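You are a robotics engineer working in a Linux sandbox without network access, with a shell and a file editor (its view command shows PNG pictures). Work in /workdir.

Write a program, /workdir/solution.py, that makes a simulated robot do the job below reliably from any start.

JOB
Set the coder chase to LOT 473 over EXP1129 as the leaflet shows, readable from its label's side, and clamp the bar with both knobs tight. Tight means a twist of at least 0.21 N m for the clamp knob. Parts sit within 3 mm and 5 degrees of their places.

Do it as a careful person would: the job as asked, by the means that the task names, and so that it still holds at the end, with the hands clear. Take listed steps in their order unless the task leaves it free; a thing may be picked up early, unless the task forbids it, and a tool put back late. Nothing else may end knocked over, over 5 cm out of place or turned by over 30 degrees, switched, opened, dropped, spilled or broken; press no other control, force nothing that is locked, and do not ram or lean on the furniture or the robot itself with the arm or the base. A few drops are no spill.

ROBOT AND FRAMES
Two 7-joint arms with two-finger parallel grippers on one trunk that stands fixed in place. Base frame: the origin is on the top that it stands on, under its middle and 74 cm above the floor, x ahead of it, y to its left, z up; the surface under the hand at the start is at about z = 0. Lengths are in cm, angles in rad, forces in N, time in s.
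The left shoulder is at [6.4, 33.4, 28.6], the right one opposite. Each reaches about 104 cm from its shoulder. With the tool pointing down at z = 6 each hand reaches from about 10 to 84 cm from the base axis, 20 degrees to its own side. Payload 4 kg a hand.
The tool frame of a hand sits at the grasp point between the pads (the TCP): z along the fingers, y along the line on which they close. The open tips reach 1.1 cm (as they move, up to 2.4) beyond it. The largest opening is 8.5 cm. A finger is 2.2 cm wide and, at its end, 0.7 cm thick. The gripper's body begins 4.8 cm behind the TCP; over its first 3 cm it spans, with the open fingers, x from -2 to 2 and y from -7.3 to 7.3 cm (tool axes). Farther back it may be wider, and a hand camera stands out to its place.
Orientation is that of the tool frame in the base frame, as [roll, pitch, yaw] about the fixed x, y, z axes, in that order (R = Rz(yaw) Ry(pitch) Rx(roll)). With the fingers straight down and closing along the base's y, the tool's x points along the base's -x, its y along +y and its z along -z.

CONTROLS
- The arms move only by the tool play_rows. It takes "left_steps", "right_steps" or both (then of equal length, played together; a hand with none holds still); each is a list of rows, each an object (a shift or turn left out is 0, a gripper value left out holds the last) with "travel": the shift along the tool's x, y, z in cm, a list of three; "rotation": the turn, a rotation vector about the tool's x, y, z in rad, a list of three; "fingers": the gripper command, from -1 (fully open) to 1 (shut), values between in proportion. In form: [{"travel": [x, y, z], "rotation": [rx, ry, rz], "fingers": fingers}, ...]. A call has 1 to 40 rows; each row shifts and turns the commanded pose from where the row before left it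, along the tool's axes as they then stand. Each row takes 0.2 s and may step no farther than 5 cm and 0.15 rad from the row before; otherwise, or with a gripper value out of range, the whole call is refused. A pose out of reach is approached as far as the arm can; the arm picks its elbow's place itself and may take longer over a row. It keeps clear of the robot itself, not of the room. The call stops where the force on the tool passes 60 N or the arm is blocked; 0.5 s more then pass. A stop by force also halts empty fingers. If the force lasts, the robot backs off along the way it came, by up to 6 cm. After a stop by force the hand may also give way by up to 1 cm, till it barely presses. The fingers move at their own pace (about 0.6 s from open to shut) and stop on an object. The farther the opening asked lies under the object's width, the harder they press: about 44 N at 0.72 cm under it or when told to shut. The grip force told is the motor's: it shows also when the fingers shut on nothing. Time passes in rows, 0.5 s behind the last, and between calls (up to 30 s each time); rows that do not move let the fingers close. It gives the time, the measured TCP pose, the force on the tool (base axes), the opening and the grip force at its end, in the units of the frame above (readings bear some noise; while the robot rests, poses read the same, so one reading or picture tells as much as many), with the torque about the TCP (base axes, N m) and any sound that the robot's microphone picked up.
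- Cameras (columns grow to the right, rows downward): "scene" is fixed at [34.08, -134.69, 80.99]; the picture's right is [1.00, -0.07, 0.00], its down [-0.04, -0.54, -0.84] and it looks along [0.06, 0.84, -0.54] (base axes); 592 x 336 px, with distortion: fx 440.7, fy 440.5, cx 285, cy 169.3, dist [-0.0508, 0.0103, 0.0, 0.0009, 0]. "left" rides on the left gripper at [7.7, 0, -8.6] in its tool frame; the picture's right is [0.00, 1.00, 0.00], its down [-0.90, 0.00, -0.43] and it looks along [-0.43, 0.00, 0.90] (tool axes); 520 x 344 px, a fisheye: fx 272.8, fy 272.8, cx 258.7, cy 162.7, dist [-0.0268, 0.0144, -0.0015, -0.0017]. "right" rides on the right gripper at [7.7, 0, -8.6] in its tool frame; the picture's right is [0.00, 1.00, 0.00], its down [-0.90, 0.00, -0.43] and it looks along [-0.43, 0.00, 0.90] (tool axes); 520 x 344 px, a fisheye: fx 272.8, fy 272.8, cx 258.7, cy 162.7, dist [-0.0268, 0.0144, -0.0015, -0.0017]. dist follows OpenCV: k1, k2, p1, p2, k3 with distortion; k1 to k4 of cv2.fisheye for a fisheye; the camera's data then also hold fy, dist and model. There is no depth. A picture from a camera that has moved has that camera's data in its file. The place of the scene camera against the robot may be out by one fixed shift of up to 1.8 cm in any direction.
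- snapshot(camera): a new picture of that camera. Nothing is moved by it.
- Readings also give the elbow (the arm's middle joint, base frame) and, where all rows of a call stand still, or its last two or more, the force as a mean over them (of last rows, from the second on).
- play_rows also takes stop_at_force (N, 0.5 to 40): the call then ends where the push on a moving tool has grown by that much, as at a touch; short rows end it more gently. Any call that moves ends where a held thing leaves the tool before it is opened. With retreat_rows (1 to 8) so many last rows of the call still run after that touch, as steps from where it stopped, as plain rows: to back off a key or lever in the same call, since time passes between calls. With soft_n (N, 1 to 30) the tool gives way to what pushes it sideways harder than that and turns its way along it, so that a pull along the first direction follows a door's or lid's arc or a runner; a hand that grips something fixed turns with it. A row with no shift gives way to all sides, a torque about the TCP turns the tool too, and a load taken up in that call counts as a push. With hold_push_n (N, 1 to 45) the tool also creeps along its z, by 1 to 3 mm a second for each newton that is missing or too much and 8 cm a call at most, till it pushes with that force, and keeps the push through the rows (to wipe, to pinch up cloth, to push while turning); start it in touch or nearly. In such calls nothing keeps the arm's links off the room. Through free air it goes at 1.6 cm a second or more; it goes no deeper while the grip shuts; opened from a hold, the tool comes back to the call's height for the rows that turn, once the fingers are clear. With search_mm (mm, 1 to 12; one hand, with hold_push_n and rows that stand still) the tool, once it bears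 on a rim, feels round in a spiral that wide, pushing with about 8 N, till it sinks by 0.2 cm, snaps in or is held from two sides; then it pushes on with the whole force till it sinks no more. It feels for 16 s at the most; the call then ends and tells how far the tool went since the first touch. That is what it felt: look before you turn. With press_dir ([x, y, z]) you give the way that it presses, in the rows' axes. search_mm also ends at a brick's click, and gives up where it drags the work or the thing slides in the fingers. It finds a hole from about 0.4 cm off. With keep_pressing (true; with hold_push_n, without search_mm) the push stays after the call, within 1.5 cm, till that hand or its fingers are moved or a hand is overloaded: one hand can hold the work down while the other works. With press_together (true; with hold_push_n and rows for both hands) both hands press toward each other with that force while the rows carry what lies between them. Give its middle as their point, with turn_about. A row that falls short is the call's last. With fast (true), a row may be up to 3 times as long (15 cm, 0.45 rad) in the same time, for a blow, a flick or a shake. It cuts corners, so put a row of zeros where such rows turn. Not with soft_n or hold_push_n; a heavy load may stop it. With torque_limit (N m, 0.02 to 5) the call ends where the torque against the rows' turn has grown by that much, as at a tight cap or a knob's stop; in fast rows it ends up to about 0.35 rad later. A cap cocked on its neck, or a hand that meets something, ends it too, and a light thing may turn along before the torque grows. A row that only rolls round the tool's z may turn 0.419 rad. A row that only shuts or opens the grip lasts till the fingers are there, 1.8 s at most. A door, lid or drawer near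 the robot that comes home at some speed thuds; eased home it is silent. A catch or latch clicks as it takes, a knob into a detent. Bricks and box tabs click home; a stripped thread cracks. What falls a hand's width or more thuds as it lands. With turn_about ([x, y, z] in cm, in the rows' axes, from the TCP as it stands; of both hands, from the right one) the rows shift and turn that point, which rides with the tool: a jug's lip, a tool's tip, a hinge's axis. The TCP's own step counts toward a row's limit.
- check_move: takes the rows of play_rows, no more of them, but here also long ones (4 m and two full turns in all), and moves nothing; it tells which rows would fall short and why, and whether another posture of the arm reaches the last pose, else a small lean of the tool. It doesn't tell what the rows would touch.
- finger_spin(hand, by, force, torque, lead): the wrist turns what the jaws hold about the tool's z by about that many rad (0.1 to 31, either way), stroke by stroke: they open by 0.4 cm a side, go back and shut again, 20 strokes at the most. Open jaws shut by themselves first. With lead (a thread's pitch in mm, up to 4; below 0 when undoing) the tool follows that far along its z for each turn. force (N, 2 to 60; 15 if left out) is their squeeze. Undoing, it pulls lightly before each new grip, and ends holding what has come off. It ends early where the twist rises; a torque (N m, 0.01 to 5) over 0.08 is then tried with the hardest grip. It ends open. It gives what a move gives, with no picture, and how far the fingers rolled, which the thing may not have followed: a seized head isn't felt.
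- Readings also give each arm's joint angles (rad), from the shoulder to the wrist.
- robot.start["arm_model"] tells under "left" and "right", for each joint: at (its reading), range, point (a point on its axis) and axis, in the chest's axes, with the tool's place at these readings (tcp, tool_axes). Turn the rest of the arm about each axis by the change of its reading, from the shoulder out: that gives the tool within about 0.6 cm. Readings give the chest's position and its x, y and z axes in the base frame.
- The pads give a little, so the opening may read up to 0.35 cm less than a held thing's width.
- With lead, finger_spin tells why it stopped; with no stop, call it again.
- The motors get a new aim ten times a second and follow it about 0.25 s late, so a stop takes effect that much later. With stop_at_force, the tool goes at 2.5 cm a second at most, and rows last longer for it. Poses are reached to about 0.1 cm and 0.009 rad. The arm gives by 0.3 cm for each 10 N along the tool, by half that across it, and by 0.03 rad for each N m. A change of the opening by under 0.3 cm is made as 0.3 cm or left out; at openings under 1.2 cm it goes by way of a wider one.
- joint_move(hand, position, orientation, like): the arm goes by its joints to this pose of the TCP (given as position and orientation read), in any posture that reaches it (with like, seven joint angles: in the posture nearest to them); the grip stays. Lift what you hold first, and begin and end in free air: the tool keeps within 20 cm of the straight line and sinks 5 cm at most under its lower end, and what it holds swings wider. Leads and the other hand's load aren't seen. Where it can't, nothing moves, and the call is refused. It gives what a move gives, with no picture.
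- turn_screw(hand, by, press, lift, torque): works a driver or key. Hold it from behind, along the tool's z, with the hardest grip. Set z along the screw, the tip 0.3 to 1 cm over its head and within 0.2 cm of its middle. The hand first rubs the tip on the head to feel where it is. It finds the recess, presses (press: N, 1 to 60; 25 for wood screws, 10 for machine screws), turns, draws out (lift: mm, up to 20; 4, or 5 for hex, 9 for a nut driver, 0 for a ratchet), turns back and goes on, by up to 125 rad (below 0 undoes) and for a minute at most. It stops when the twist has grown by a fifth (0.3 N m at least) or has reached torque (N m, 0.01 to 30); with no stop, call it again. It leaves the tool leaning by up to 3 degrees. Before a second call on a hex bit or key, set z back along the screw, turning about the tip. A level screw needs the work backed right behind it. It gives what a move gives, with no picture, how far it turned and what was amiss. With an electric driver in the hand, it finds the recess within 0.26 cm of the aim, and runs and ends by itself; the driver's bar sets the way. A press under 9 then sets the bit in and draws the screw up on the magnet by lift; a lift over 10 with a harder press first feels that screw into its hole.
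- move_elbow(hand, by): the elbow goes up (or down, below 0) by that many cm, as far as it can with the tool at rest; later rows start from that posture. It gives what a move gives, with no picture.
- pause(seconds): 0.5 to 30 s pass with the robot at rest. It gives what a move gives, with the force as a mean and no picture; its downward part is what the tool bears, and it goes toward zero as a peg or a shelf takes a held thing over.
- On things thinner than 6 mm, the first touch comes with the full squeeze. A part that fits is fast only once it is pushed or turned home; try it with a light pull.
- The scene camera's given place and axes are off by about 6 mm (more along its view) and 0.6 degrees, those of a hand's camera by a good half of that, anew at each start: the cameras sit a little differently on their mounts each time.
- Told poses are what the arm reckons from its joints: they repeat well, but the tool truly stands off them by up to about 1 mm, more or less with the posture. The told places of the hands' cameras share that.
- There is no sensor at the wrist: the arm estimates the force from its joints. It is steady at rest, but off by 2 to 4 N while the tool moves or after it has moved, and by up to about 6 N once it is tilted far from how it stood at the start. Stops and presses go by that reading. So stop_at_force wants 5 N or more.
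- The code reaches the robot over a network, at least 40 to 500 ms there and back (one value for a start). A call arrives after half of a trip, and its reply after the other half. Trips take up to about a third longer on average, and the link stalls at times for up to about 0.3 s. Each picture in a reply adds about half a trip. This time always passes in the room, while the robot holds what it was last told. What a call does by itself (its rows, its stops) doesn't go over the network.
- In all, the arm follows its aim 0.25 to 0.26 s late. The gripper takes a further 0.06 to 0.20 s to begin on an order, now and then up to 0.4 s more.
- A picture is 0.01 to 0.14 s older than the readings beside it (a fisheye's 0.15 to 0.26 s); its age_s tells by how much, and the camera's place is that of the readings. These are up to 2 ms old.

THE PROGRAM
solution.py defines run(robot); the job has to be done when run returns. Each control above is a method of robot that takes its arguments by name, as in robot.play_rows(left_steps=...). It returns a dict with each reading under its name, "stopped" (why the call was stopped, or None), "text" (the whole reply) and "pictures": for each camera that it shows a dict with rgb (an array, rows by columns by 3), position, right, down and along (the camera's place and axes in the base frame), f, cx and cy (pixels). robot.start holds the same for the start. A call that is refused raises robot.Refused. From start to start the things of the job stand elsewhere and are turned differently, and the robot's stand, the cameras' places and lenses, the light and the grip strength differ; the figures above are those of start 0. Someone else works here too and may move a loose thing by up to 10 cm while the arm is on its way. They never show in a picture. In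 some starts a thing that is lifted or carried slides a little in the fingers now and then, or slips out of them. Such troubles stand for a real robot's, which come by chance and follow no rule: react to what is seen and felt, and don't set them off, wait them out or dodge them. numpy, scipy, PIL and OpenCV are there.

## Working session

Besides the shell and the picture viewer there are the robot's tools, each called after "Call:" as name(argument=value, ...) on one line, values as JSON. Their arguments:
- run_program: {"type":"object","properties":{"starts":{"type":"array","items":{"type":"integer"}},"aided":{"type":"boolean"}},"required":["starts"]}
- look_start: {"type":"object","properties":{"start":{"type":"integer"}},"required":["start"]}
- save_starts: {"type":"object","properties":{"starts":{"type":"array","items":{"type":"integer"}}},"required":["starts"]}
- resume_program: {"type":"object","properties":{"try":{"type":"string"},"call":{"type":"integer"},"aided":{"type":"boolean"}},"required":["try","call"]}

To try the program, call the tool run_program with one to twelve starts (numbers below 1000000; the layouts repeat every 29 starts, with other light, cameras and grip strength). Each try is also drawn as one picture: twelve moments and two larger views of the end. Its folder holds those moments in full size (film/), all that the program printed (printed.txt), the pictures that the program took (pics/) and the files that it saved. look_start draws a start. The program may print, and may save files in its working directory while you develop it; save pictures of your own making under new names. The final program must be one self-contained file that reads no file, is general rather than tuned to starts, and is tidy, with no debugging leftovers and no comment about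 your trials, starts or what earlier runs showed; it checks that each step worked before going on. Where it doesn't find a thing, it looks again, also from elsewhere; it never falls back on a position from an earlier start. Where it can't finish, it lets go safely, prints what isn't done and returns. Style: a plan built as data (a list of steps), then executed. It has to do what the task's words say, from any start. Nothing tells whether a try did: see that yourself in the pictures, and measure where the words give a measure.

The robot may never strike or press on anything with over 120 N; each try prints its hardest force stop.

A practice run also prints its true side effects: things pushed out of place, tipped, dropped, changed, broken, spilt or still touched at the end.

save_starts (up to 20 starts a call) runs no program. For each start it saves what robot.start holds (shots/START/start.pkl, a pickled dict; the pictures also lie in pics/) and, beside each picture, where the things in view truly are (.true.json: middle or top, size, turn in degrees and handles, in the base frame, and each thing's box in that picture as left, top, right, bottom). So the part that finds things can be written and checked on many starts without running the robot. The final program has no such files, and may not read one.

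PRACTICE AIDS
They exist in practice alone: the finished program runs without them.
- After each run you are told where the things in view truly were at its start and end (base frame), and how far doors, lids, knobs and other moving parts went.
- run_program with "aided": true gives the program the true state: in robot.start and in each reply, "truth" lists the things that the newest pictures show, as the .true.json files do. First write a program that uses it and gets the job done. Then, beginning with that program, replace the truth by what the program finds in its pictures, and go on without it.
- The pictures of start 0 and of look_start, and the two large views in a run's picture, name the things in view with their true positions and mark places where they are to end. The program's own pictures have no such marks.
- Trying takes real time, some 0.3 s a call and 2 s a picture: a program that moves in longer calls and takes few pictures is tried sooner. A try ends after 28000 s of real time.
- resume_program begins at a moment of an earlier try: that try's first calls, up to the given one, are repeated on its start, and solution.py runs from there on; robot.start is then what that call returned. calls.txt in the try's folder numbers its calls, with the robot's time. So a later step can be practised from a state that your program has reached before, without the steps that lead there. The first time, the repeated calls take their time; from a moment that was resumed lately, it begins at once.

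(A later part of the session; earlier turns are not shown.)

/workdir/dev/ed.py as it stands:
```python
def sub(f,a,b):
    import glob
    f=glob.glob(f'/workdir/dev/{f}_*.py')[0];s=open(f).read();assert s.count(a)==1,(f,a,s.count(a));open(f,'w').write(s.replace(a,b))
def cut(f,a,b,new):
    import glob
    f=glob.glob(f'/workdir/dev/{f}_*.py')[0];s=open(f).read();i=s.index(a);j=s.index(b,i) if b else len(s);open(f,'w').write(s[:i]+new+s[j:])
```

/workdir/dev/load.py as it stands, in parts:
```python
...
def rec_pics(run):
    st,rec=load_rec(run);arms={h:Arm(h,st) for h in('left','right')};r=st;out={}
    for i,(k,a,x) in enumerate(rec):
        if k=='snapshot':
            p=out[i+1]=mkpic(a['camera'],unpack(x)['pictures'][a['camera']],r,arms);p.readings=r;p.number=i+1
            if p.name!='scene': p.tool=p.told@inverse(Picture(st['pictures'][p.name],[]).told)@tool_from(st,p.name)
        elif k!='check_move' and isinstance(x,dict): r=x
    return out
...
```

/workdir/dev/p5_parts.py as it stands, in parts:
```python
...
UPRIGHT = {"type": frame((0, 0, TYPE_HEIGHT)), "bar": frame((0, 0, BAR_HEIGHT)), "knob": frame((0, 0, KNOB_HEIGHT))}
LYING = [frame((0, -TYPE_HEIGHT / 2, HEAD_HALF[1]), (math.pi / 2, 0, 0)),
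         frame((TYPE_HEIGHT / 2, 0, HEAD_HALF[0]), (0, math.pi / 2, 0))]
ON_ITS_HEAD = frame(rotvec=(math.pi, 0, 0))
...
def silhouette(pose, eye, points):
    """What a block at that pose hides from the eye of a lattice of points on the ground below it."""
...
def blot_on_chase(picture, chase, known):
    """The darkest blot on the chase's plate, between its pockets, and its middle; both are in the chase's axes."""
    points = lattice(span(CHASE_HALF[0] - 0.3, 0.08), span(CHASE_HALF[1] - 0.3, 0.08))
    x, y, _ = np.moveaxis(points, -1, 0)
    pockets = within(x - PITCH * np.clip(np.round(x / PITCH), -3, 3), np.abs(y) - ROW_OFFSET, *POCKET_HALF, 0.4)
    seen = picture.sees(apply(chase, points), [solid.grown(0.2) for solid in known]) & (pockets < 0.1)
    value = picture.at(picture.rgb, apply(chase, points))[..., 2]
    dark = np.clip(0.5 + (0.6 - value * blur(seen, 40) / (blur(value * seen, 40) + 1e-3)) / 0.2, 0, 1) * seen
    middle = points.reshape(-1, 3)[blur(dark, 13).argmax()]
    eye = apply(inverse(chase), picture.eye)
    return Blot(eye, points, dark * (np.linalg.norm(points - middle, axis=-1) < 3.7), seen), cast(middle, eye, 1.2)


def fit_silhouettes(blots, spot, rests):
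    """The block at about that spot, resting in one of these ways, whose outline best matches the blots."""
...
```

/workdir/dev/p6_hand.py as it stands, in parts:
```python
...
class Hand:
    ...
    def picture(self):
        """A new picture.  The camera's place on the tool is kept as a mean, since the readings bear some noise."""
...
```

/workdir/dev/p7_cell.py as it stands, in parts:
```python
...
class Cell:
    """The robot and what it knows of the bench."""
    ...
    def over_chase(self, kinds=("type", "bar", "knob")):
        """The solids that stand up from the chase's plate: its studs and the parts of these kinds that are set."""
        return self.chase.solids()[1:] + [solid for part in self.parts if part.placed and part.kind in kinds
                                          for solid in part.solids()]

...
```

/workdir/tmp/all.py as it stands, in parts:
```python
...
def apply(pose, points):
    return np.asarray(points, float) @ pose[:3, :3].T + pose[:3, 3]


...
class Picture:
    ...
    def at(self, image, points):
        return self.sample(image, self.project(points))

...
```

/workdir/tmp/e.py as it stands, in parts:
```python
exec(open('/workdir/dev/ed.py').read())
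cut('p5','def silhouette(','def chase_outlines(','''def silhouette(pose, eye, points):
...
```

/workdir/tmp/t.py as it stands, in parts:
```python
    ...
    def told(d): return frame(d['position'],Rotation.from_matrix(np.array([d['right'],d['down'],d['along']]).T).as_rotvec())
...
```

```bash
cd /workdir; cat dev/p7_cell.py; dev/lg 038_start130 200 | grep -v '^# ' | tail -80
```

```text
# ---------------------------------------------------------------- knowing where things are

NEEDED = collections.Counter([*"LOT473EXP1129", "bar", "knob", "knob"])
READABLE = 6.5


def aimed(spot, yaw, lean, distance, camera):
    """The tool pose that shows the spot above the fingers, at that distance from the camera."""
    tool = pointing_down(0, 0, 0, yaw, lean)
    return shifted(tool, spot - apply(tool @ camera, np.array([0, -0.15, 0.99]) * distance))


class Cell:
    """The robot and what it knows of the bench."""

    def __init__(self, robot):
        self.robot, self.readings = robot, robot.start
        self.fixtures, self.trays, self.parts, self.pictures = list(MAST), [], [], []
        self.leaflet, self.top, self.chase = None, None, Part("chase", np.eye(4))
        self.filled, self.last_seen, self.busy = {}, {}, None
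        self.bank = sign_bank()
        self.hands = [Hand(self, name) for name in ("left", "right")]

    def loose(self):
        return [p for p in self.parts if not p.placed and p is not self.chase
                and all(p is not hand.load for hand in self.hands)]

    def low_solids(self, near, without=(), reach=26):
        """The solids of the trays and parts round a pose."""
        solids = self.trays + [solid for part in self.parts if part not in without for solid in part.solids()]
        return [solid for solid in solids if solid.distance(near[:3, 3]) < reach]

    def scene_picture(self, data):
        return Picture(data, self.fixtures + [solid for hand in self.hands for solid in hand.solids()])

    def look_round(self):
        """Both hands draw in, rise and turn; that shows the leaflet, the wall, the trays and the bench's top."""
        pictures = self.pictures or [self.scene_picture(self.robot.start["pictures"]["scene"])]
        height, spin = (46, 1.1) if len(pictures) // 7 % 2 else (38, 2.1)
        for hand in self.hands:
            bearing, _, _, now = hand.arm.polar(hand.tool)[:4]
            tools = hand.arm.from_polar(np.array([(bearing, 33, height, angle, 0, 0)
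                                                  for angle in (now, math.copysign(spin, now))]))
            hand.follow(tools[:1])
            hand.hop(hand.arm.posture(tools)[1])
        pictures.append(self.scene_picture(self.robot.snapshot(camera="scene")["pictures"]["scene"]))
        for hand in self.hands:
            own, step = [hand.picture()], frame(rotvec=hand.arm.polar(hand.tool)[3] * UP)
            for _ in range(2):
                hand.follow([hand.tool @ step])
                own.append(hand.picture())
            hand.tint = np.median([picture.tint for picture in own])
            pictures += own
        self.pictures, self.leaflet = pictures, find_leaflet(pictures)
        if self.leaflet is None:
            raise Trouble("the leaflet is not in sight")
        for picture in pictures:
            picture.blockers += leaflet_solids(self.leaflet)
        wall = find_wall(pictures, self.leaflet)
        self.fixtures = MAST + leaflet_solids(self.leaflet) + [box(wall, (-200, 0, -10), (200, 50, 200))]
        half = np.array([*TRAY_HALF, 0]) + 0.4
        self.trays = [box(tray, -half, (*half[:2], TRAY_TOP)) for tray in find_trays(pictures)]
        self.top = mosaic(pictures, REACHED, lambda p: bench_shows(p, REACHED))[0] > 0.5
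        self.choose_rests()

    def choose_rests(self):
        """Each arm rests high up and swung away from the other one as far as the wall lets it."""
        for hand in self.hands:
            tools = hand.arm.from_polar(np.array([(bearing, 41, 41, 0, 0, 0) for bearing in span(1.2, 0.05)]))
            room = hand.slack(tools, FULL_OPENING, other=[])
            clear = np.linalg.norm(tools[:, :3, 3] - hand.other.arm.shoulder, axis=1)
            hand.rest = tools[np.argmax(50 * np.minimum(room, 2) + clear)]

    def view(self, targets, weights, spots, distance, hands=None, avoid=()):
        """Takes a picture from where a hand sees most of the targets sharply; avoid lists yaws already used."""
        sharp = 0.7 * self.hands[0].last_picture.focal[0] / distance
        options = []
        for hand in hands or self.hands:
            views = list(itertools.product(spots, np.arange(0, 2 * math.pi, math.pi / 8), (0.0, 0.3, 0.7, -0.35)))
            tools = np.array([aimed(*view, distance, hand.camera) for view in views])
            postures = hand.arm.posture(tools)
            moves = np.linalg.norm((postures - hand.reading("joint angles")) * (50, 50, 30, 40, 20, 20, 25), axis=1)
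            free = hand.slack(postures, hand.opening, hand.load_balls()) > 0.5
            for (_, yaw, lean), tool, move in itertools.compress(zip(views, tools, moves), free):
                picture = hand.preview(tool, hand.opening)
                gain = weights @ (picture.sees(targets) * np.clip(picture.sharpness(targets) / sharp, 0, 1) ** 4)
                effort = move + 150 * abs(lean - 0.1)
                fresh = min([abs(wrap(yaw - used)) for used in avoid] + [2.0]) / 2
                options.append((gain * fresh / (1 + effort / 400), hand, tool))
        for worth, hand, tool in sorted(options, key=lambda option: -option[0])[:12]:
            with contextlib.suppress(Trouble):
                if worth > 0:
                    hand.travel(tool)
                    return hand.picture()
        raise Trouble("no camera gets a view")

    def forget(self, part):
        """The part is not where it was thought to be; older pictures would mislead the search for it."""
        D('forget', str(part), xyy(part.pose))  #D
        if part in self.parts:
            self.parts.remove(part)
        self.last_seen[part.sign or part.kind], self.pictures = part.pose, []

    def take_in(self, picture):
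        """Notes and returns the blocks and knobs that a picture shows; forgets parts where it shows the bare bench."""
        fixed = self.trays + [solid for part in self.parts if part not in self.loose() for solid in part.solids()]
        for part in self.loose():
            face = part.face()
            if (picture.sharpness(face).min() > 5 and picture.sees(face, fixed).all()
                    and bench_shows(picture, face).all() and np.ptp(picture.at(picture.light, face)) < 0.25):
                self.forget(part)
        shown = []
        for seen in find_blocks(picture, self.bank) + find_knobs(picture, fixed):
            foot = seen.pose[:3, 3] * (1, 1, 0.6)
            if any(tray.distance(foot) < 0 for tray in self.trays):
                seen.sign = "spare"
            elif any(solid.distance(foot) < 0.4 for solid in fixed + self.fixtures):
                continue
            same = [p for p in self.loose() if p.kind == seen.kind and apart(p.pose, seen.pose)[0] < 1.9]
            if not same:
                D('new', seen.kind, seen.sign, xyy(seen.pose), seen.match, seen.sharpness)  #D
                self.parts.append(seen)
            elif same[0] not in shown and seen.sharpness > min(same[0].sharpness, READABLE):
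                seen.pose = min(seen.likes(seen.pose), key=lambda pose: apart(pose, same[0].pose)[1])
                vars(same[0]).update(vars(seen))
            shown += same[:1] or [seen]
        return shown

    def lacking(self):
        return NEEDED - collections.Counter(part.sign or part.kind for part in self.parts)

    def spot_plates(self):
        """Tells the chase and the bar, where they are not known, from all the latest pictures together."""
        if self.pictures and self.chase not in self.parts:
            pose, score = find_chase(self.pictures)
            D('chase', xyy(pose), score)  #D
            if score > 70:
                self.move_chase(pose)
                for hand in self.hands:
                    hand.calibrated = False
                self.parts = [part for part in self.parts if part.placed
                              or self.chase.solids()[0].distance(part.pose[:3, 3] * (1, 1, 0)) > 0] + [self.chase]
        if self.pictures and self.chase in self.parts and self.lacking()["bar"]:
            pose, score = find_bar(self.pictures, self.chase.pose, self.chase.solids() + self.trays)
            D('bar', xyy(pose), score)  #D
            if score > 90:
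                self.parts.append(Part("bar", pose))

    def search(self, found, near=None):
        """Looks over the bench from close by, from a spot outward, until found() gives something; returns that."""
        points = apply(self.leaflet, lattice(span(57, 3), np.arange(-57, 12, 3), TYPE_HEIGHT)).reshape(-1, 3)
        points = points[np.all([solid.distance(points) > 1 for solid in self.fixtures + self.trays], axis=0)]
        centre = apply(self.leaflet, (0, -20, 0)) if near is None else near[:3, 3]
        away = np.linalg.norm(points - centre, axis=1)
        weights = 1 / (1 + (away / (40 if near is None else 12)) ** 4)
        on_top = cv2.morphologyEx(self.top.astype(np.uint8), cv2.MORPH_CLOSE, np.ones((41, 41), np.uint8))
        weights *= 0.05 + on_top[lattice_index(REACHED, points)]
        crowd = np.exp(-(np.linalg.norm(points[:, None] - points, axis=-1) / 10) ** 2)
        for _ in range(24):
            self.spot_plates()
            result = found()
            if result:
                return result
            order = np.argsort(-crowd @ weights)
            try:
                picture = self.view(points, weights, points[order[[0, 6]]], 30)
            except Trouble:
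                weights *= 1 - crowd[order[0]]
                continue
            self.pictures = self.pictures[-20:] + [picture]
            if self.chase in self.parts:
                self.take_in(picture)
            weights *= np.where(picture.sees(points) & (picture.sharpness(points) > READABLE), 0.03,
                                1 - 0.4 * crowd[order[0]])
        return found()

    def over_chase(self, kinds=("type", "bar", "knob")):
        """The solids that stand up from the chase's plate: its studs and the parts of these kinds that are set."""
        return self.chase.solids()[1:] + [solid for part in self.parts if part.placed and part.kind in kinds
                                          for solid in part.solids()]

    def on_chase(self):
        """The same in the chase's axes."""
        return [Box(inverse(self.chase.pose) @ solid.pose, solid.half) for solid in self.over_chase()]

    def fit_chase(self, picture):
        """Corrects the chase's pose, and that of what is set in it, from a picture taken above it.

        A full chase has no pockets to go by.  Its signs then tell the pose or, if hidden, its outline confirms it.
        """
        pose, spread = None, np.array([0.3, 0.3, 0.02, 0.001, 0.001, 0.02])
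        if len(self.filled) >= len(POCKETS) - 1:
            above = copy.copy(picture)
            above.blockers = picture.blockers + self.over_chase(("bar", "knob"))
            pose, spread = fit_type(above, self.chase.pose, self.filled), spread / 10
        if pose is None:
            pose, met = fit_outlines([picture], self.chase.pose, chase_outlines(self.filled), spread, (0.5, 0.25, 0.15),
                                     self.on_chase())
            D('chase met', met)  #D
            if met[:2].sum() < (1.1 if len(self.filled) < 8 else 0.55):
                self.forget(self.chase)
                raise Trouble("the chase is not where it was")
        D('chase fit', six(inverse(self.chase.pose) @ pose))  #D
        self.move_chase(pose)

    def move_chase(self, pose):
        for part in self.parts:
            if part.placed:
                part.pose = pose @ inverse(self.chase.pose) @ part.pose
        self.chase.pose = pose

    def calibrate(self, hand):
        """Finds how the hand's camera truly sits on its mount, from pictures of the chase from all round."""
        targets = apply(self.chase.pose, lattice(span(12, 2), span(5, 2.5))).reshape(-1, 3)
        pictures = []
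        for x, distance in ((-4, 27), (4, 27), (0, 21), (0, 24)):
            used = [yaw_of(picture.tool) for picture in pictures]
            pictures.append(self.view(targets, np.ones(len(targets)), apply(self.chase.pose, [(x, 0, 0)]), distance,
                                      [hand], used))
        pose = flat(*self.chase.pose[:2, 3], yaw_of(self.chase.pose), CHASE_TOP)
        pose = pose if self.filled else label_in_front(pictures, pose)
        mount, pose, met = fit_mount(pictures, pose, chase_outlines(self.filled), self.on_chase())
        D('mount', hand.name, six(mount), six(pose), met)  #D
        if met < 0.62:
            self.forget(self.chase)
            raise Trouble("the chase is not where it was")
        hand.mount, hand.calibrated = mount, True
        self.move_chase(pose)


  silhouette [9.844,4.999] [0.435,0.436,0.435,0.551,0.48,0.469,0.531,0.483,0.454]
  on chase 0.01603312 True
  on chase 0 False
  on chase 0.0019247197 False
  on chase 0.00042438033 False
posture right [-1.291,-0.001,0.011,2.197,-0.104,1.113,0.319] [-0.904,-0.012,0.407,2.21,-0.103,1.112,0.328]
  silhouette [10.333,3.566] [0.884,0.883,0.884,0.876,0.832,0.796,0.84,0.815,0.826]
  on chase 0.0092356205 True
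  on chase 0 False
  on chase 0 False
  silhouette [9.047,4.065] [0.773,0.773,0.773,0.825,0.674,0.749,0.787,0.703,0.604]
  on chase 0.0252859 True
  on chase 0 False
  silhouette [8.921,5.169] [0.306,0.306,0.306,0.312,0.303,0.302,0.307,0.307,0.304]
  on chase 0.012026473 False
  on chase 0 False
  on chase 0 False
  on chase 0.0017383015 False
  on chase 0 False
  silhouette [9.036,3.86] [0.726,0.688,0.726,0.766,0.667,0.653,0.719,0.643,0.585]
  on chase 0.022118995 True
  on chase 0 False
  silhouette [8.997,4.979] [0.773,0.762,0.773,0.811,0.848,0.841,0.794,0.804,0.803]
  on chase 0.024307057 True
  on chase 0.001687789 False
  silhouette [9.238,4.232] [0.756,0.765,0.756,0.737,0.833,0.85,0.79,0.725,0.719]
  on chase 0.025706107 True
  silhouette [9.522,5.111] [0.664,0.662,0.664,0.683,0.664,0.665,0.757,0.591,0.592]
  on chase 0.019181412 True
  on chase 0 False
  on chase 0 False
TROUBLE the type 3 is not in sight
seated [0,0,0,0,0,0] False
chase met [0.987,0.962,0.964]
chase fit [-0.081,-0.124,-0.001,-0.011,-0.002,0.187]
seated [0,0,0.6,0,0,0] False
  on chase 0 False
  silhouette [9.33,4.806] [0.361,0.361,0.361,0.351,0.321,0.327,0.346,0.332,0.332]
  on chase 0.008788834 False
  on chase 0.00074135815 False
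  silhouette [10.005,4.997] [0.438,0.416,0.438,0.546,0.456,0.444,0.522,0.496,0.469]
  on chase 0.015327607 True
  silhouette [9.186,5.035] [0.346,0.346,0.346,0.337,0.328,0.318,0.321,0.305,0.303,0.333,0.333,0.333]
examined 0.346 [30.014,-42.998,4.568] [0.002,-0.001,1.0]
  silhouette [8.948,4.651] [0.509,0.508,0.509,0.529,0.503,0.504,0.532,0.484,0.484]
  on chase 0.014211915 True
  on chase 0.0038329922 False
  on chase 0.0012428305 False
  silhouette [9.59,5.484] [0.632,0.637,0.632,0.663,0.641,0.63,0.65,0.644,0.644]
  on chase 0.019283602 True
  on chase 0 False
  on chase 6.7782516e-06 False
  on chase 1.3853608e-05 False
  on chase 0 False
  on chase 0 False
  silhouette [9.225,4.281] [0.809,0.809,0.809,0.846,0.802,0.806,0.815,0.802,0.805]
  on chase 0.022699416 True
  on chase 0 False
  on chase 0 False
  silhouette [9.19,4.178] [0.768,0.77,0.768,0.742,0.829,0.835,0.791,0.714,0.714]
  on chase 0.026088297 True
  silhouette [9.922,6.066] [0.568,0.571,0.568,0.561,0.569,0.563,0.573,0.502,0.494]
  on chase 0.019700384 True
  silhouette [9.193,4.176] [0.758,0.748,0.758,0.738,0.822,0.823,0.777,0.706,0.707]
  on chase 0.025718547 True
  silhouette [9.292,5.332] [0.26,0.26,0.26,0.271,0.26,0.238,0.244,0.253,0.25]
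  on chase 0.010790987 False
  on chase 0 False
  on chase 0 False
  on chase 0.0005232126 False
  on chase 0 False
  on chase 0 False
  silhouette [9.128,3.99] [0.721,0.721,0.721,0.757,0.691,0.666,0.723,0.662,0.572]
  on chase 0.023772763 True
  silhouette [9.478,5.396] [0.914,0.912,0.914,0.883,0.81,0.809,0.904,0.81,0.793]
  on chase 0.030146541 True
  silhouette [9.21,3.734] [0.72,0.732,0.72,0.742,0.77,0.771,0.619,0.649,0.656]
  on chase 0.03793217 True
TROUBLE the type 3 is not in sight
real 2406 cpu 602
```

```bash
cd /workdir; cat tmp/v.py; cat tmp/v2.py; grep -n -B12 'examined' runs/038_start130/log.txt | grep -E 'snap|examined|silhouette' | cut -c1-200 | head -60
```

```text
exec(open('/workdir/dev/load.py').read())
# tmp/v.py run:n,n,n ...
ims=[]
for a in sys.argv[1:]:
    r,ns=a.split(':');st,rec=load_rec(r)
    for n in map(int,ns.split(',')):
        while rec[n-1][0]!='snapshot': n+=1
        im=cv2.resize(list(unpack(rec[n-1][2])['pictures'].values())[0]['rgb'][...,::-1].copy(),(416,275),interpolation=cv2.INTER_AREA);cv2.putText(im,f'{r[-2:]}:{n}',(4,14),0,.5,(0,255,255),1);ims.append(im)
while len(ims)%3: ims.append(ims[0]*0)
cv2.imwrite('/workdir/tmp/a.png',np.vstack([np.hstack(ims[i:i+3]) for i in range(0,len(ims),3)]))
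exec(open('/workdir/dev/load.py').read())
# crop round the grip
ims=[]
for a in sys.argv[1:]:
    r,ns=a.split(':');st,rec=load_rec(r)
    for n in map(int,ns.split(',')):
        while rec[n-1][0]!='snapshot': n+=1
        im=list(unpack(rec[n-1][2])['pictures'].values())[0]['rgb'][110:290,170:350,::-1].copy()
        im=cv2.resize(im,None,fx=2,fy=2,interpolation=cv2.INTER_CUBIC);cv2.putText(im,f'{r[-2:]}:{n}',(4,14),0,.5,(0,255,255),1);ims.append(im)
while len(ims)%4: ims.append(ims[0]*0)
cv2.imwrite('/workdir/tmp/a.png',np.vstack([np.hstack(ims[i:i+4]) for i in range(0,len(ims),4)]))
54-# 48 snap right
55-  silhouette [9.479, 5.363] [0.449, 0.45, 0.449, 0.512, 0.48, 0.479, 0.477, 0.486, 0.477]
58-# 50 snap right
60-# 52 snap right
64-# 56 snap left
65-  silhouette [9.133, 4.982] [0.361, 0.361, 0.361, 0.341, 0.331, 0.33, 0.33, 0.323, 0.322, 0.312, 0.309, 0.312]
66:examined 0.361 [30.049, -43.031, 4.572] [0.001, -0.0, 1.0]
202-  silhouette [8.849, 6.219] [0.824, 0.819, 0.824, 0.858, 0.857, 0.859, 0.842, 0.867, 0.866]
205-# 151 snap right
207-# 153 snap right
210-# 156 snap right
211-  silhouette [9.112, 5.197] [0.41, 0.407, 0.41, 0.385, 0.397, 0.395, 0.381, 0.343, 0.337, 0.367, 0.367, 0.367]
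212:examined 0.41 [30.066, -43.017, 4.573] [0.001, -0.0, 1.0]
321-# 234 snap right
324-# 237 snap right
328-# 241 snap right
329-  silhouette [9.085, 4.801] [0.364, 0.365, 0.364, 0.413, 0.405, 0.407, 0.391, 0.37, 0.371, 0.395, 0.396, 0.395]
330:examined 0.413 [30.737, -42.789, 4.072] [0.897, -0.442, -0.001]
476-# 342 snap right
477-  silhouette [8.979, 4.713] [0.436, 0.431, 0.436, 0.512, 0.445, 0.439, 0.478, 0.403, 0.403]
480-# 344 snap right
483-# 347 snap right
486-# 350 snap right
487-  silhouette [8.932, 4.862] [0.377, 0.38, 0.377, 0.433, 0.415, 0.413, 0.421, 0.375, 0.39, 0.402, 0.403, 0.402]
488:examined 0.433 [30.633, -42.805, 4.087] [0.895, -0.445, -0.002]
622-  silhouette [10.453, 4.821] [0.911, 0.906, 0.911, 0.863, 0.85, 0.851, 0.917, 0.895, 0.899]
625-# 443 snap left
630-# 448 snap right
632-# 450 snap right
633-  silhouette [9.184, 4.953] [0.385, 0.385, 0.385, 0.368, 0.36, 0.361, 0.346, 0.35, 0.35, 0.343, 0.341, 0.343]
634:examined 0.385 [30.055, -43.029, 4.566] [0.002, -0.001, 1.0]
770-# 545 snap right
771-  silhouette [9.234, 4.975] [0.593, 0.579, 0.593, 0.677, 0.595, 0.557, 0.654, 0.614, 0.595]
774-# 547 snap right
777-# 550 snap right
780-# 553 snap right
781-  silhouette [9.07, 5.011] [0.437, 0.437, 0.437, 0.434, 0.408, 0.408, 0.437, 0.382, 0.367, 0.414, 0.409, 0.414]
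782:examined 0.437 [30.007, -43.001, 4.56] [0.002, -0.001, 1.0]
924-# 654 snap right
925-  silhouette [8.98, 4.713] [0.434, 0.434, 0.434, 0.495, 0.44, 0.441, 0.471, 0.403, 0.4]
928-# 656 snap right
930-# 658 snap right
934-# 662 snap right
935-  silhouette [8.936, 4.859] [0.361, 0.37, 0.361, 0.427, 0.399, 0.399, 0.409, 0.362, 0.372, 0.384, 0.389, 0.384]
936:examined 0.427 [30.577, -42.816, 4.069] [0.885, -0.466, -0.002]
1083-# 766 snap right
1084-  silhouette [10.005, 4.997] [0.438, 0.416, 0.438, 0.546, 0.456, 0.444, 0.522, 0.496, 0.469]
1087-# 768 snap right
1090-# 771 snap right
1092-# 773 snap right
1093-  silhouette [9.186, 5.035] [0.346, 0.346, 0.346, 0.337, 0.328, 0.318, 0.321, 0.305, 0.303, 0.333, 0.333, 0.333]
1094:examined 0.346 [30.014, -42.998, 4.568] [0.002, -0.001, 1.0]
```

```bash
cd /workdir; python3 tmp/v.py 038_start130:48,50,52,56,151,153
```

```text
(no output)
```

View /workdir/tmp/a.png

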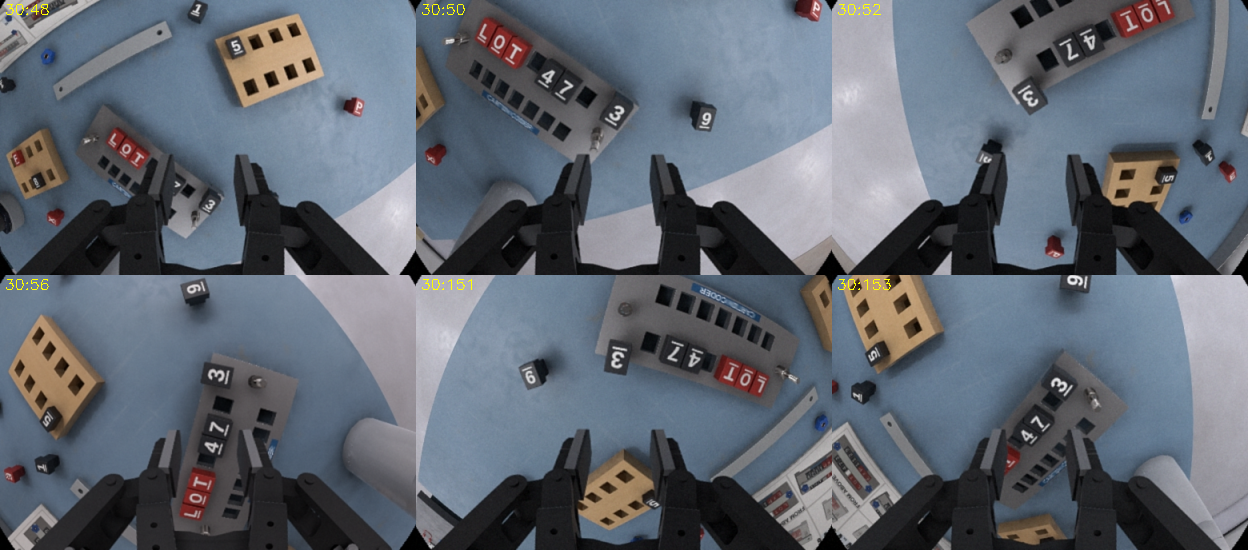

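```bash
cd /workdir; cat dev/load.py; ls tmp | head -100; cat tmp/fal3.py 2>/dev/null | head -50
```

```text
import sys,pickle,glob,json,time
src=''.join(open(f).read() for f in sorted(glob.glob('/workdir/dev/p[0-9]*.py')))
exec(compile(src,'/workdir/tmp/all.py','exec')); open('/workdir/tmp/all.py','w').write(src)
np.set_printoptions(precision=2,suppress=True,linewidth=170)
def tool_from(r,h):
    T=np.eye(4);T[:3,3]=r[h+'_position'];T[:3,:3]=Rotation.from_euler('xyz',r[h+'_orientation']).as_matrix();return T
def mkpic(c,data,r,arms):
    bl=list(MAST)
    for h,A in arms.items():
        T=tool_from(r,h)
        if h==c: bl+=A.solids(T,np.array(r[h+'_elbow']))[:3]+finger_boxes(T,r[h+'_gripper_width'])
        else: bl+=A.solids(T,np.array(r[h+'_elbow']))+finger_boxes(T,r[h+'_gripper_width'])+[rod(apply(T,(0,0,-13)),apply(T,(7,0,-13)),5)]
    p=Picture(data,bl);p.name=c;return p
def start_pics(st):
    arms={h:Arm(h,st) for h in('left','right')}
    return [mkpic(c,d,st,arms) for c,d in st['pictures'].items()]
def run_pics(path):
    K=pickle.load(open(path,'rb'));st=K['start'];arms={h:Arm(h,st) for h in('left','right')}
    return start_pics(st),[mkpic(p[0],p[1],p[2],arms) for p in K['pics']]
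def xyy(T): return np.array([T[0,3],T[1,3],math.degrees(yaw_of(T))])
def truth(s):
    T={}
    for c in ['scene','right','left']:
        for t in json.load(open(f'/workdir/shots/{s%29}/pics/000_{c}.true.json'))['things']: T[(t['name'],tuple(t['centre']))]=t
    return list(T.values())
def draw(p,pts,s=2,col=(0,255,255),im=None):
    if im is None: im=cv2.resize(p.rgb[...,::-1].astype(np.uint8),None,fx=s,fy=s,interpolation=cv2.INTER_CUBIC)
    uv=p.project(np.asarray(pts,float).reshape(-1,3))
    for u in uv[p.inside(uv)]: cv2.circle(im,(int(round((u[0]+.5)*s-.5)),int(round((u[1]+.5)*s-.5))),1,col,-1)
    return im
NAMES={'letter l':'L','letter o':'O','letter t':'T','four':'4','seven':'7','three':'3','letter e':'E','letter x':'X','letter p':'P','one':'1','two':'2','nine':'9'}
def tname(t): return NAMES.get(t['name'].replace(' type block',''),t['name'].split()[-1])
def tpose(t): return flat(*t['centre'][:2],math.radians(t['yaw']),t['foot_top_z'][1] if 'chase' not in t['name'] else 2.5)
def D(*a): print(*[np.round(x,3).tolist() if isinstance(x,(np.ndarray,float)) else x for x in a])
def six(T): return np.r_[T[:3,3],np.degrees(turn_vector(T[:3,:3]))]
def unpack(r):
    if isinstance(r,dict) and r.get('pictures'):
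        r=dict(r);r['pictures']={c:{**d,'rgb':cv2.imdecode(d['rgb'],1)} for c,d in r['pictures'].items()}
    return r
def load_rec(run):
    K=pickle.load(open(glob.glob(f'/workdir/runs/{run}/rec.pkl')[0],'rb'));return unpack(K['start']),K['rec']
def rec_pics(run):
    st,rec=load_rec(run);arms={h:Arm(h,st) for h in('left','right')};r=st;out={}
    for i,(k,a,x) in enumerate(rec):
        if k=='snapshot':
            p=out[i+1]=mkpic(a['camera'],unpack(x)['pictures'][a['camera']],r,arms);p.readings=r;p.number=i+1
            if p.name!='scene': p.tool=p.told@inverse(Picture(st['pictures'][p.name],[]).told)@tool_from(st,p.name)
        elif k!='check_move' and isinstance(x,dict): r=x
    return out
class End(BaseException): pass
class Replay:
    class Refused(Exception): pass
    def __init__(s,run,upto=10**9): s.start,s.rec=load_rec(run);s.i=0;s.upto=upto
    def __getattr__(s,k):
        def f(**a):
            if s.i>=min(len(s.rec),s.upto): raise End()
            n,_,r=s.rec[s.i];s.i+=1
            if n!=k: raise End(f'diverged at {s.i}: {k} vs {n}')
            if isinstance(r,str): raise s.Refused(r)
            return unpack(r)
        return f
a.png
a.py
all.py
b.png
bar.py
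cal.py
cal2.py
ds.pkl
ds.py
ds2.py
ds3.py
ds4.py
e.py
f2.py
fal.py
fal2.py
g1.py
g2.py
g3.py
head.py
held.py
k018_start5.png
k019_start14.png
k019_start21.png
k019_start24.png
keep_solution.py
leaf.py
m.py
m0.png
m12.png
m18.png
m2.py
m24.png
m3.py
m6.png
mast.py
mast2.py
mc.py
o1
o2
p5_old.py
post.py
r.py
rooms.pkl
route.py
s0_left.png
s0_right.png
s0_scene.png
sg.py
signs.pkl
sl.py
st.py
t.py
tilt.py
top.py
v.png
v.py
v2.py
```

```bash
cd /workdir; cat dev/p8_grips.py; sed -n 1,200p dev/p3_picture.py
```

```text
# ---------------------------------------------------------------- choosing grips

RELAY_COST = 3.0
STROKE_ANGLE = 2 * math.pi / 5


@dataclass(eq=False)
class Grip:
    """The tool's pose in a part's axes, the width between the fingers, and how much is to be said against it."""
    tool: np.ndarray
    width: float
    cost: float


def pinch(point, yaw, lean, beyond, width, cost):
    """The grip whose finger tips reach so far beyond a point of the part."""
    return Grip(pointing_down(*point, yaw, lean) @ frame((0, 0, beyond - tip_reach(width))), width, cost)


def block_grips():
    """The best grip takes the head by its ends, a little to the right, so the fingers pass the block set before it."""
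    for quarter in range(4):
        yaw, width = quarter * math.pi / 2, 2 * HEAD_HALF[1 - quarter % 2]
        if quarter % 2 == 0:
            yield pinch((0.25, 0, -0.75), yaw, 0, 0.45, width, 0)
        for lean in (0, 0.16, 0.32, 0.48, 0.64, 0.79, -0.16, -0.32, -0.55, -0.79):
            yield pinch((0, 0, -0.75), yaw, lean, 0.15, width, 0.5 + 2 * abs(lean) + (lean < 0))


def fallen_grips():
    """Aslant, a lying block can be stood up and one on its head laid down; other grips only move it elsewhere."""
    for quarter, side in itertools.product(range(4), (1, -1)):
        yaw, across = quarter * math.pi / 2, 1 - quarter % 2
        for lean, cost in ((0.79, 0), (0.68, 0.3), (0.9, 0.3), (1.2, 1), (1.57, 1), (1.95, 1.2), (2.36, 1.5)):
            yield pinch((0, 0, -0.75), yaw, side * lean, -0.1, 2 * HEAD_HALF[across], cost)
        for lean, cost in ((2.36, 0), (2.75, 1)):
            yield pinch((0, 0, -2.7), yaw, side * lean, 0.1, 2 * SHANK_HALF[across], cost)
        for lean in (0, 0.5, -0.5):
            lengthways = pinch((0, 0, 0), side * math.pi / 2, lean, 0, TYPE_HEIGHT, 1.5 + abs(lean))
            lengthways.tool = flat(0, 0, yaw, -TYPE_HEIGHT / 2) @ frame(rotvec=(0, math.pi / 2, 0)) @ lengthways.tool
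            yield lengthways


GRIPS = {
    "type": list(block_grips()),
    "fallen": list(fallen_grips()),
    "bar": [pinch((x, 0, -0.5), 0, lean, 0.22 - 0.8 * lean, 2 * BAR_HALF[1], x - 1.8 + 8 * lean)
            for x in (1.8, 3.2, 4.6) for lean in (0, 0.2)],
    "knob": [pinch((0, 0, 0.45 * abs(lean) - 0.95), 0, lean, 0.3, 3.0, 5 * abs(lean))
             for lean in (0, 0.25, -0.25, 0.5, 0.65, 0.79)],
}


@dataclass(eq=False)
class Berth:
    """A hand at a part that has the given pose, with the opening and the way out for which there is room."""
    hand: Hand
    grip: Grip
    pose: np.ndarray
    opening: float
    rise: float
    cost: float

    def way_in(self, pose=None):
        return way_out((self.pose if pose is None else pose) @ self.grip.tool, self.rise)[::-1]


def from_above(pose, grip):
    return (pose @ grip.tool)[2, 2] < -0.6


def berths(cell, part, poses, hands=None, grips=None, plays=(2.0, 1.2, 0.7), rises=(4.3, 1.0), cost=0.0, nearer=0.0):
    """All the ways in which a hand can stand at the part, were it at one of these poses.

    With nearer, the fingers may come that much closer to the things round it.
    """
    among, found = [solid.grown(-nearer) for solid in cell.low_solids(poses[0], [part])], []
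    for hand, pose, grip in itertools.product(hands or cell.hands, poses, grips or GRIPS[part.kind]):
        tool, load = pose @ grip.tool, part.balls(inverse(grip.tool))
        if not from_above(pose, grip) or hand.arm.room(hand.arm.posture(tool[None]))[0] < 0:
            continue
        for rise, play in itertools.product(rises, plays):
            way = way_out(tool, rise)
            slack = min(hand.slack(way, grip.width + play, among=among).min(),
                        hand.slack(way[:1], grip.width, among=among)[0])
            if slack > 0 and hand.slack(way[-1:], grip.width + play, load)[0] > -1:
                reach = hand.arm.room(hand.arm.posture(way)).min()
                price = cost + grip.cost + 0.5 * (plays[0] - play) + 0.2 * (rises[0] - rise) + max(1 - 8 * reach, 0)
                found.append(Berth(hand, grip, pose, grip.width + play, rise, price + hand.shunned(way[-1])))
                break
    return sorted(found, key=lambda berth: berth.cost)


def first_of(found, purpose):
    if not found:
        raise Trouble(f"no hand has room to {purpose}")
    return found[0]


def taking_berths(cell, part, poses, hands=None, grips=None):
    return berths(cell, part, poses, hands, grips) or berths(cell, part, poses, hands, grips, (0.6,), nearer=0.4)


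def free_spots(cell, part, towards):
    """Spots of bare bench with room to set the part down and take it up again, the handiest first."""
    radius = 15 if part.kind == "bar" else 5
    bare = cv2.erode(cv2.morphologyEx(cell.top.astype(np.uint8), cv2.MORPH_CLOSE, np.ones((13, 13), np.uint8)),
                     cv2.getStructuringElement(cv2.MORPH_ELLIPSE, (21, 21)))
    spots = REACHED[::6, ::6][bare[::6, ::6] > 0]
    solids = cell.fixtures + [hand.arm.column()[0] for hand in cell.hands] + cell.low_solids(part.pose, [part], 200)
    room = np.min([solid.distance(spots + 2 * UP) for solid in solids], axis=0)
    detour = np.linalg.norm(spots - part.pose[:3, 3], axis=1) + np.linalg.norm(spots - towards[:3, 3], axis=1)
    order = np.argsort(detour - 8 * np.minimum(room, radius + 3))
    return spots[order][room[order] > (3 if part.kind == "bar" else radius)]


def resting_poses(cell, part, spot, rest):
    """The poses in which the part has room to rest on that spot."""
    solids = cell.low_solids(frame(spot), [part]) + cell.fixtures
    poses = [flat(*spot[:2], yaw) @ rest for yaw in np.arange(0, 2 * math.pi, math.pi / 4)]
    return [pose for pose in poses if min(solid.distance(part.balls(pose)[:, :3]).min() for solid in solids) > 3]


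def roomy_berths(cell, part, poses, hands=None, grips=None):
    return berths(cell, part, poses, hands, grips, (2.0,), (4.3,))


@dataclass
class Carry:
    """A hand takes a part at one berth and leaves it at another."""
    cost: float = math.inf
    take: Berth = None
    leave: Berth = None

    def or_cheaper(self, cell, take, leave, later=0.0):
        hand = take.hand
        spin = np.ptp(hand.arm.posture(np.array([take.pose, leave.pose]) @ take.grip.tool)[:, 6])
        cost = take.cost + leave.cost + later + 0.4 * (hand is not cell.busy) + (not hand.calibrated) + 0.05 * spin
        return Carry(cost, take, leave) if cost < self.cost else self


def plan_relay(cell, part, takes, rest, towards, onward, best, fair):
    """The best carry so far, or a cheaper one to a free spot, where onward(pose) tells the cost of going on.

    The longer the search lasts, the more it settles for above a fair cost.
    """
    takes = [take for take in takes if from_above(rest, take.grip)][:6]
    for count, spot in enumerate(free_spots(cell, part, towards)[:150] if takes else ()):
        if best.cost < fair + count / 15:
            break
        for pose in resting_poses(cell, part, spot, rest):
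            later = onward(pose) + RELAY_COST
            for take in takes if later < best.cost else ():
                for leave in roomy_berths(cell, part, [pose], [take.hand], [take.grip]):
                    best = best.or_cheaper(cell, take, leave, later)
    return best


def plan_carry(cell, part, takes, ends):
    """How to carry the part to one of the ends, or to a free spot for a change of grip."""
    def onward(pose):
        return next((again.cost + end.cost for end in ends[:4]
                     for again in roomy_berths(cell, part, part.likes(pose), [end.hand], [end.grip])), math.inf)

    best = Carry()
    if not ends:
        raise Trouble(f"no hand has room to set {part}")
    for take, end in itertools.product(takes, ends):
        if take.hand is end.hand and take.grip is end.grip:
            best = best.or_cheaper(cell, take, end)
    fair = takes[0].cost + ends[0].cost + ends[0].grip.cost + RELAY_COST + 1.5
    best = plan_relay(cell, part, takes, UPRIGHT[part.kind], ends[0].pose, onward, best, fair)
    if best.take is None:
        raise Trouble(f"there is no way to carry {part}")
    return best


def plan_righting(cell, part, takes):
    """How to stand a fallen block up or, failing that, to lay it where that can be done."""
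    aslant = [grip for grip in GRIPS["fallen"] if from_above(UPRIGHT["type"], grip)]
    best = Carry()
    for rest, grips in ((UPRIGHT["type"], GRIPS["type"][:1]), (LYING[0], aslant), (LYING[1], aslant)):
        def onward(pose):
            return min((berth.cost for berth in roomy_berths(cell, part, part.likes(pose), None, grips)),
                       default=math.inf)
        best = plan_relay(cell, part, takes, rest, part.pose, onward, best, RELAY_COST + 4)
        if best.take is not None:
            return best
    raise Trouble(f"there is no way to turn {part} over")


def spare_berth(cell, hand):
    """Where the hand can put the part that it holds on the bench."""
    part, grip = hand.load, hand.berth.grip
    rest = next(rest for rest in (UPRIGHT.get(part.kind, UPRIGHT["type"]), *LYING, ON_ITS_HEAD,
                                  *(lying @ flat(0, 0, math.pi) for lying in LYING)) if from_above(rest, grip))
    for spot in free_spots(cell, part, part.pose)[:100]:
        poses = resting_poses(cell, part, spot, rest)
        found = poses and [berth for berth in roomy_berths(cell, part, poses, [hand], [grip])
                           if not hand.shunned(berth.way_in()[0])]
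        if found:
            return min(found, key=lambda berth: berth.cost + apart(berth.pose, part.pose)[1])
    raise Trouble(f"there is no room to put {part} down")


def pocket_berths(cell, part, seat):
    """Where the fingers have no room beside the other blocks, they let go above them and the block slides home."""
    found = berths(cell, part, [seat], plays=(0.8,), rises=(3.0,))
    for short in (1.15, 1.5):
        early = berths(cell, part, [raised(seat, short)], plays=(0.8,), rises=(3 - short,), cost=4 * short)
        found += [berth for berth in early if not any(b.hand is berth.hand and b.grip is berth.grip for b in found)]
    return sorted(found, key=lambda berth: berth.cost)


def bar_berths(cell, part, seat):
    return berths(cell, part, part.likes(seat), plays=(1.2,), rises=(3.3,))


def knob_berths(cell, part, seat):
    return berths(cell, part, part.likes(seat), None, GRIPS["knob"][:4], (1.2,), (3.0,))


def stroke(knob, grip):
    """The tool's poses as it turns a knob clockwise, from half a stroke before its pose to half a stroke behind."""
    return np.array([knob @ flat(0, 0, -angle) @ grip.tool for angle in span(STROKE_ANGLE / 2, STROKE_ANGLE / 10)])


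def turning_berths(cell, part, seat):
    """The berths at a knob on its stud that leave room for a stroke, the roomiest first."""
    found, among = [], cell.low_solids(seat, [part])
    for berth in knob_berths(cell, part, seat):
        hand, tools = berth.hand, stroke(berth.pose, berth.grip)
        if hand.slack(tools, berth.opening, among=among).min() > 0:
            room = hand.slack(np.array([raised(tool, 2) for tool in tools]), berth.opening, among=[]).min()
            berth.cost += max(1 - room / 2, 0) + 0.3 * (hand is not cell.busy) + 1.0 * (not hand.calibrated)
            found.append(berth)
    return sorted(found, key=lambda berth: berth.cost)


# ---------------------------------------------------------------- pictures


class Picture:
    """A picture with its camera, and the solids that are known to stand in its view."""

    def __init__(self, data, blockers, tint=None):
        axes = np.array([data["right"], data["down"], data["along"]], float).T
        self.told = frame(data["position"], Rotation.from_matrix(axes).as_rotvec())
        self.pose = self.told
        self.focal, self.centre = np.array([data["f"], data["fy"]]), np.array([data["cx"], data["cy"]])
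        self.lens, self.fisheye = np.array(data["dist"], float), data["model"] == "fisheye"
        self.blockers = list(blockers)
        self.rgb = data["rgb"].astype(np.float32)
        logs = np.log(cv2.GaussianBlur(self.rgb, (0, 0), 0.7) + 6)
        blue, light = logs[..., 2] - logs[..., 0], logs[..., 1]
        self.tint = self.bench_tint(blue, light) if tint is None else tint
        bench = (np.abs(blue - self.tint) < 0.07) & (light > 3.9)
        self.level = np.median(light[bench]) if bench.mean() > 0.02 else np.percentile(light, 65)
        # Both are zero on the bench's blue top, whatever the light and the camera's colour cast.
        self.blue, self.light = blue - self.tint, light - self.level

    @staticmethod
    def bench_tint(blue, light):
        values = blue[(light > 3.9) & (blue < 1.0)]
        tint = np.percentile(values, 90)
        for _ in range(5):
            tint = np.median(values[np.abs(values - tint) <= 0.1])
        return tint

    @property
    def eye(self):
        return self.pose[:3, 3]

    def project(self, points, pose=None):
        pose = self.pose if pose is None else pose
        local = (points - pose[:3, 3]) @ pose[:3, :3]
        side, k = np.hypot(local[..., 0], local[..., 1]) + 1e-9, self.lens
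        if self.fisheye:
            angle = np.arctan2(side, local[..., 2])
            radius = angle * np.polyval([k[3], k[2], k[1], k[0], 1], np.minimum(angle, 1.3) ** 2)
        else:
            slope = side / np.maximum(local[..., 2], 1e-3)
            radius = slope * np.polyval([k[4], k[1], k[0], 1], np.minimum(slope, 1.5) ** 2)
        return self.centre + self.focal * local[..., :2] * (radius / side)[..., None]

    def inside(self, pixels, border=3):
        size = np.array(self.rgb.shape[1::-1])
        within = ((pixels > border) & (pixels < size - 1 - border)).all(axis=-1)
        return within & (np.linalg.norm(pixels - self.centre, axis=-1) < 1.05 * self.focal[0])

    def sees(self, points, also=()):
        seen = self.inside(self.project(points))
        for solid in (*self.blockers, *also):
            seen[seen] = ~solid.hides(self.eye, points[seen])
        return seen

    def sample(self, image, pixels):
        grid = pixels.astype(np.float32).reshape(-1, pixels.shape[-2], 2)
        values = cv2.remap(image, grid, None, cv2.INTER_LINEAR, borderMode=cv2.BORDER_REPLICATE)
        return values.reshape(pixels.shape[:-1] + image.shape[2:])

    def at(self, image, points):
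        return self.sample(image, self.project(points))

    def exactly(self, image, points):
        """Like at, but smooth down to the least shift of the points."""
        return map_coordinates(image, np.moveaxis(self.project(points), -1, 0)[::-1], float, order=1, mode="nearest")

    def sharpness(self, points):
        """Pixels to the centimetre on a level face, along its most foreshortened way."""
        way = self.eye - points
        return self.focal[0] * way[..., 2] / (way * way).sum(axis=-1)


def lattice(xs, ys, z=0.0):
    """Points in rows of equal y."""
    x, y = np.meshgrid(xs, ys)
    return np.stack([x, y, np.full(x.shape, z, float)], axis=-1)


def lattice_index(points, spots):
    """Rows and columns of the lattice points nearest to the spots."""
    index = np.round((spots - points[0, 0])[..., 1::-1] / (points[0, 1, 0] - points[0, 0, 0])).astype(int)
    return tuple(np.clip(index, 0, np.array(points.shape[:2]) - 1).T)


def span(half, step):
    count = round(half / step)
    return np.arange(-count, count + 1) * step


def blur(image, sigma):
    return cv2.GaussianBlur(np.asarray(image, np.float32), (0, 0), sigma)


def best_matches(layers, pattern, points, yaws, count=1, gap=6.0):
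    """Where a pattern, turned by any of the yaws, answers most to maps that lie over a lattice of points.

    pattern(x, y) gives one weight for each map.  The result is a list of (score, pose), best first.
    """
    step = points[0, 1, 0] - points[0, 0, 0]
    local = lattice(span(pattern.radius, step), span(pattern.radius, step))
    best, best_yaw = np.full(points.shape[:2], -np.inf), np.zeros(points.shape[:2])
    for yaw in yaws:
        x, y, _ = np.moveaxis(local @ turn(yaw * UP), -1, 0)
        weights = [np.asarray(w, np.float32) for w in pattern(x, y, yaw)]
        score = sum(cv2.filter2D(np.asarray(layer, np.float32), -1, w, borderType=cv2.BORDER_CONSTANT)
                    for layer, w in zip(layers, weights)) * step ** 2
        best_yaw[score > best] = yaw
        best = np.maximum(best, score)
    found = []
    for _ in range(count):
        index = np.unravel_index(best.argmax(), best.shape)
        found.append((best[index], flat(*points[index][:2], best_yaw[index])))
        best[np.linalg.norm(points - points[index], axis=-1) < gap] = -np.inf
    return found


def within(x, y, half_x, half_y, soft=0.25):
    """1 inside a rectangle about the origin, 0 outside, with a soft rim."""
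    return np.clip((half_x - np.abs(x)) / soft + 0.5, 0, 1) * np.clip((half_y - np.abs(y)) / soft + 0.5, 0, 1)


def bench_shows(picture, points):
    """Whether the picture has the bench's colour at each point."""
    return (np.abs(picture.at(picture.blue, points)) < 0.12) & (picture.at(picture.light, points) > -0.7)


def mosaic(pictures, points, feature, also=()):
    """The mean of feature(picture) over the pictures that see each point, weighted by their sharpness."""
    total, weight = 0.0, 0.0
    for picture in pictures:
        share = picture.sees(points, also) * np.maximum(picture.sharpness(points), 0) ** 2
        total, weight = total + share * feature(picture), weight + share
    return total / (weight + 1.0), np.sqrt(weight)


@dataclass
class Outline:
    """Points on a thing's edges, each with the way along its edge and the way in which a picture's value rises."""
    channel: str
    points: np.ndarray
    along: np.ndarray
    rising: np.ndarray
    least: float
    rim: bool = False
    either: bool = False

    @staticmethod
    def of(channel, sides, step, least, sign=1, rim=False):
        """From sides (a, b) that go anticlockwise round an area; sign is 1 where the value is higher outside.

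        With sign 0 it may be higher on either side.  Of a rim, only the sides far from the camera count.
        """
        points, along = [], []
        for a, b in np.array(sides, float):
            length = np.linalg.norm(b - a)
            count = max(1, round(length / step))
            points += [a + (b - a) * (i + 0.5) / count for i in range(count)]
            along += [(b - a) / length] * count
        rising = (sign or 1) * np.cross(along, UP)
        return Outline(channel, np.array(points), np.array(along), rising, least, rim, not sign)


def rectangle(x, y, z, half_x, half_y, trim=0.25):
    """Its four sides, without the corners."""
    corners = np.array([(x - half_x, y - half_y, z), (x + half_x, y - half_y, z),
                        (x + half_x, y + half_y, z), (x - half_x, y + half_y, z)])
    sides = []
    for a, b in zip(corners, np.roll(corners, -1, axis=0)):
        cut = trim * (b - a) / np.linalg.norm(b - a)
        sides.append((a + cut, b - cut))
    return sides


def circle(x, y, z, radius, count=16):
    corners = [(x + radius * math.cos(a), y + radius * math.sin(a), z) for a in np.linspace(0, 2 * math.pi, count + 1)]
    return list(zip(corners, corners[1:]))


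@dataclass
class Sighting:
    """Where a picture shows the points of an outline; only the place across each edge counts."""
    picture: Picture
    points: np.ndarray
    pixels: np.ndarray
    across: np.ndarray
    sought: int

    def errors(self, pose, camera=None):
        return ((self.picture.project(apply(pose, self.points), camera) - self.pixels) * self.across).sum(axis=1)


def sight(picture, pose, outline, reach, own=()):
    """Looks for each point of the outline up to reach from where it should show."""
    seen = picture.sees(apply(pose, outline.points), [Box(pose @ b.pose, b.half) for b in own])
    if outline.rim:
        seen &= ((apply(inverse(pose), picture.eye) - outline.points) * np.cross(outline.along, UP)).sum(axis=1) < 0
    points = outline.points[seen]
```

```bash
cd /workdir; cat > tmp/oc.py <<'E'
exec(open('/workdir/dev/load.py').read())
run='038_start130'
class U(pickle.Unpickler):
    def persistent_load(s,k): return None if k in('robot','cell','bank') else globals()[k]
    def find_class(s,m,n):
        return globals()[n] if n in globals() and m not in('numpy',) and not m.startswith('numpy') else super().find_class(m,n)
st=U(open(f'/workdir/runs/{run}/state6.pkl','rb')).load()
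c=Cell.__new__(Cell);vars(c).update(st)
P=rec_pics(run)
mount={h.name:h.mount for h in c.hands};tint={h.name:h.tint for h in c.hands}
ims=[]
for ns in [(50,52,56),(151,153,156),(234,237,241),(344,347,350)]:
    ps=[P[n] for n in ns]
    for p in ps: p.pose=p.told@mount[p.name]
    bl,mid=zip(*(blot_on_chase(p,c.chase.pose,c.over_chase()) for p in ps))
    part=fit_silhouettes(bl,np.median(mid,axis=0),(UPRIGHT['type'],*LYING,ON_ITS_HEAD))
    print(part.match,(c.chase.pose@part.pose)[:3,3],part.pose[:3,2])
    row=[]
    for b in bl:
        s=silhouette(part.pose,b.eye,b.points)
        row.append(np.uint8(255*np.dstack([b.seen*0.4,b.covered,s*0.8])))
    ims.append(np.hstack(row))
cv2.imwrite('/workdir/tmp/a.png',np.vstack(ims))
E
python3 - <<'E'
exec(open('/workdir/dev/ed.py').read())
sub('p5','''    value = picture.at(picture.rgb, apply(chase, points))[..., 2]
''','''    value = cv2.morphologyEx(picture.at(picture.rgb, apply(chase, points))[..., 2], cv2.MORPH_OPEN, np.ones((9, 9)))
''')
E
grep -n 'mount' dev/p6_hand.py; python3 tmp/oc.py
```

```text
63:        self.mount, self.calibrated = np.eye(4), False
245:        picture.pose = picture.told @ self.mount
  silhouette [8.889, 4.681] [0.201, 0.201, 0.201, 0.23, 0.229, 0.228, 0.238, 0.21, 0.21, 0.224, 0.223, 0.224]
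0.2378719449043274 [ 32.68 -43.29   3.68] [-0.13  0.99  0.  ]
  silhouette [8.966, 4.69] [0.391, 0.391, 0.391, 0.391, 0.385, 0.384, 0.362, 0.327, 0.327, 0.373, 0.371, 0.373]
0.3914017677307129 [ 30.09 -43.05   6.49] [0. 0. 1.]
  silhouette [8.854, 4.702] [0.417, 0.417, 0.417, 0.455, 0.433, 0.433, 0.436, 0.376, 0.376, 0.414, 0.413, 0.414]
0.45514339208602905 [ 32.48 -43.66   4.08] [0.19 0.98 0.  ]
  silhouette [8.945, 4.767] [0.447, 0.447, 0.447, 0.475, 0.444, 0.445, 0.456, 0.386, 0.386, 0.423, 0.426, 0.423]
0.47462815046310425 [ 32.51 -43.53   4.08] [0.11 0.99 0.  ]
```

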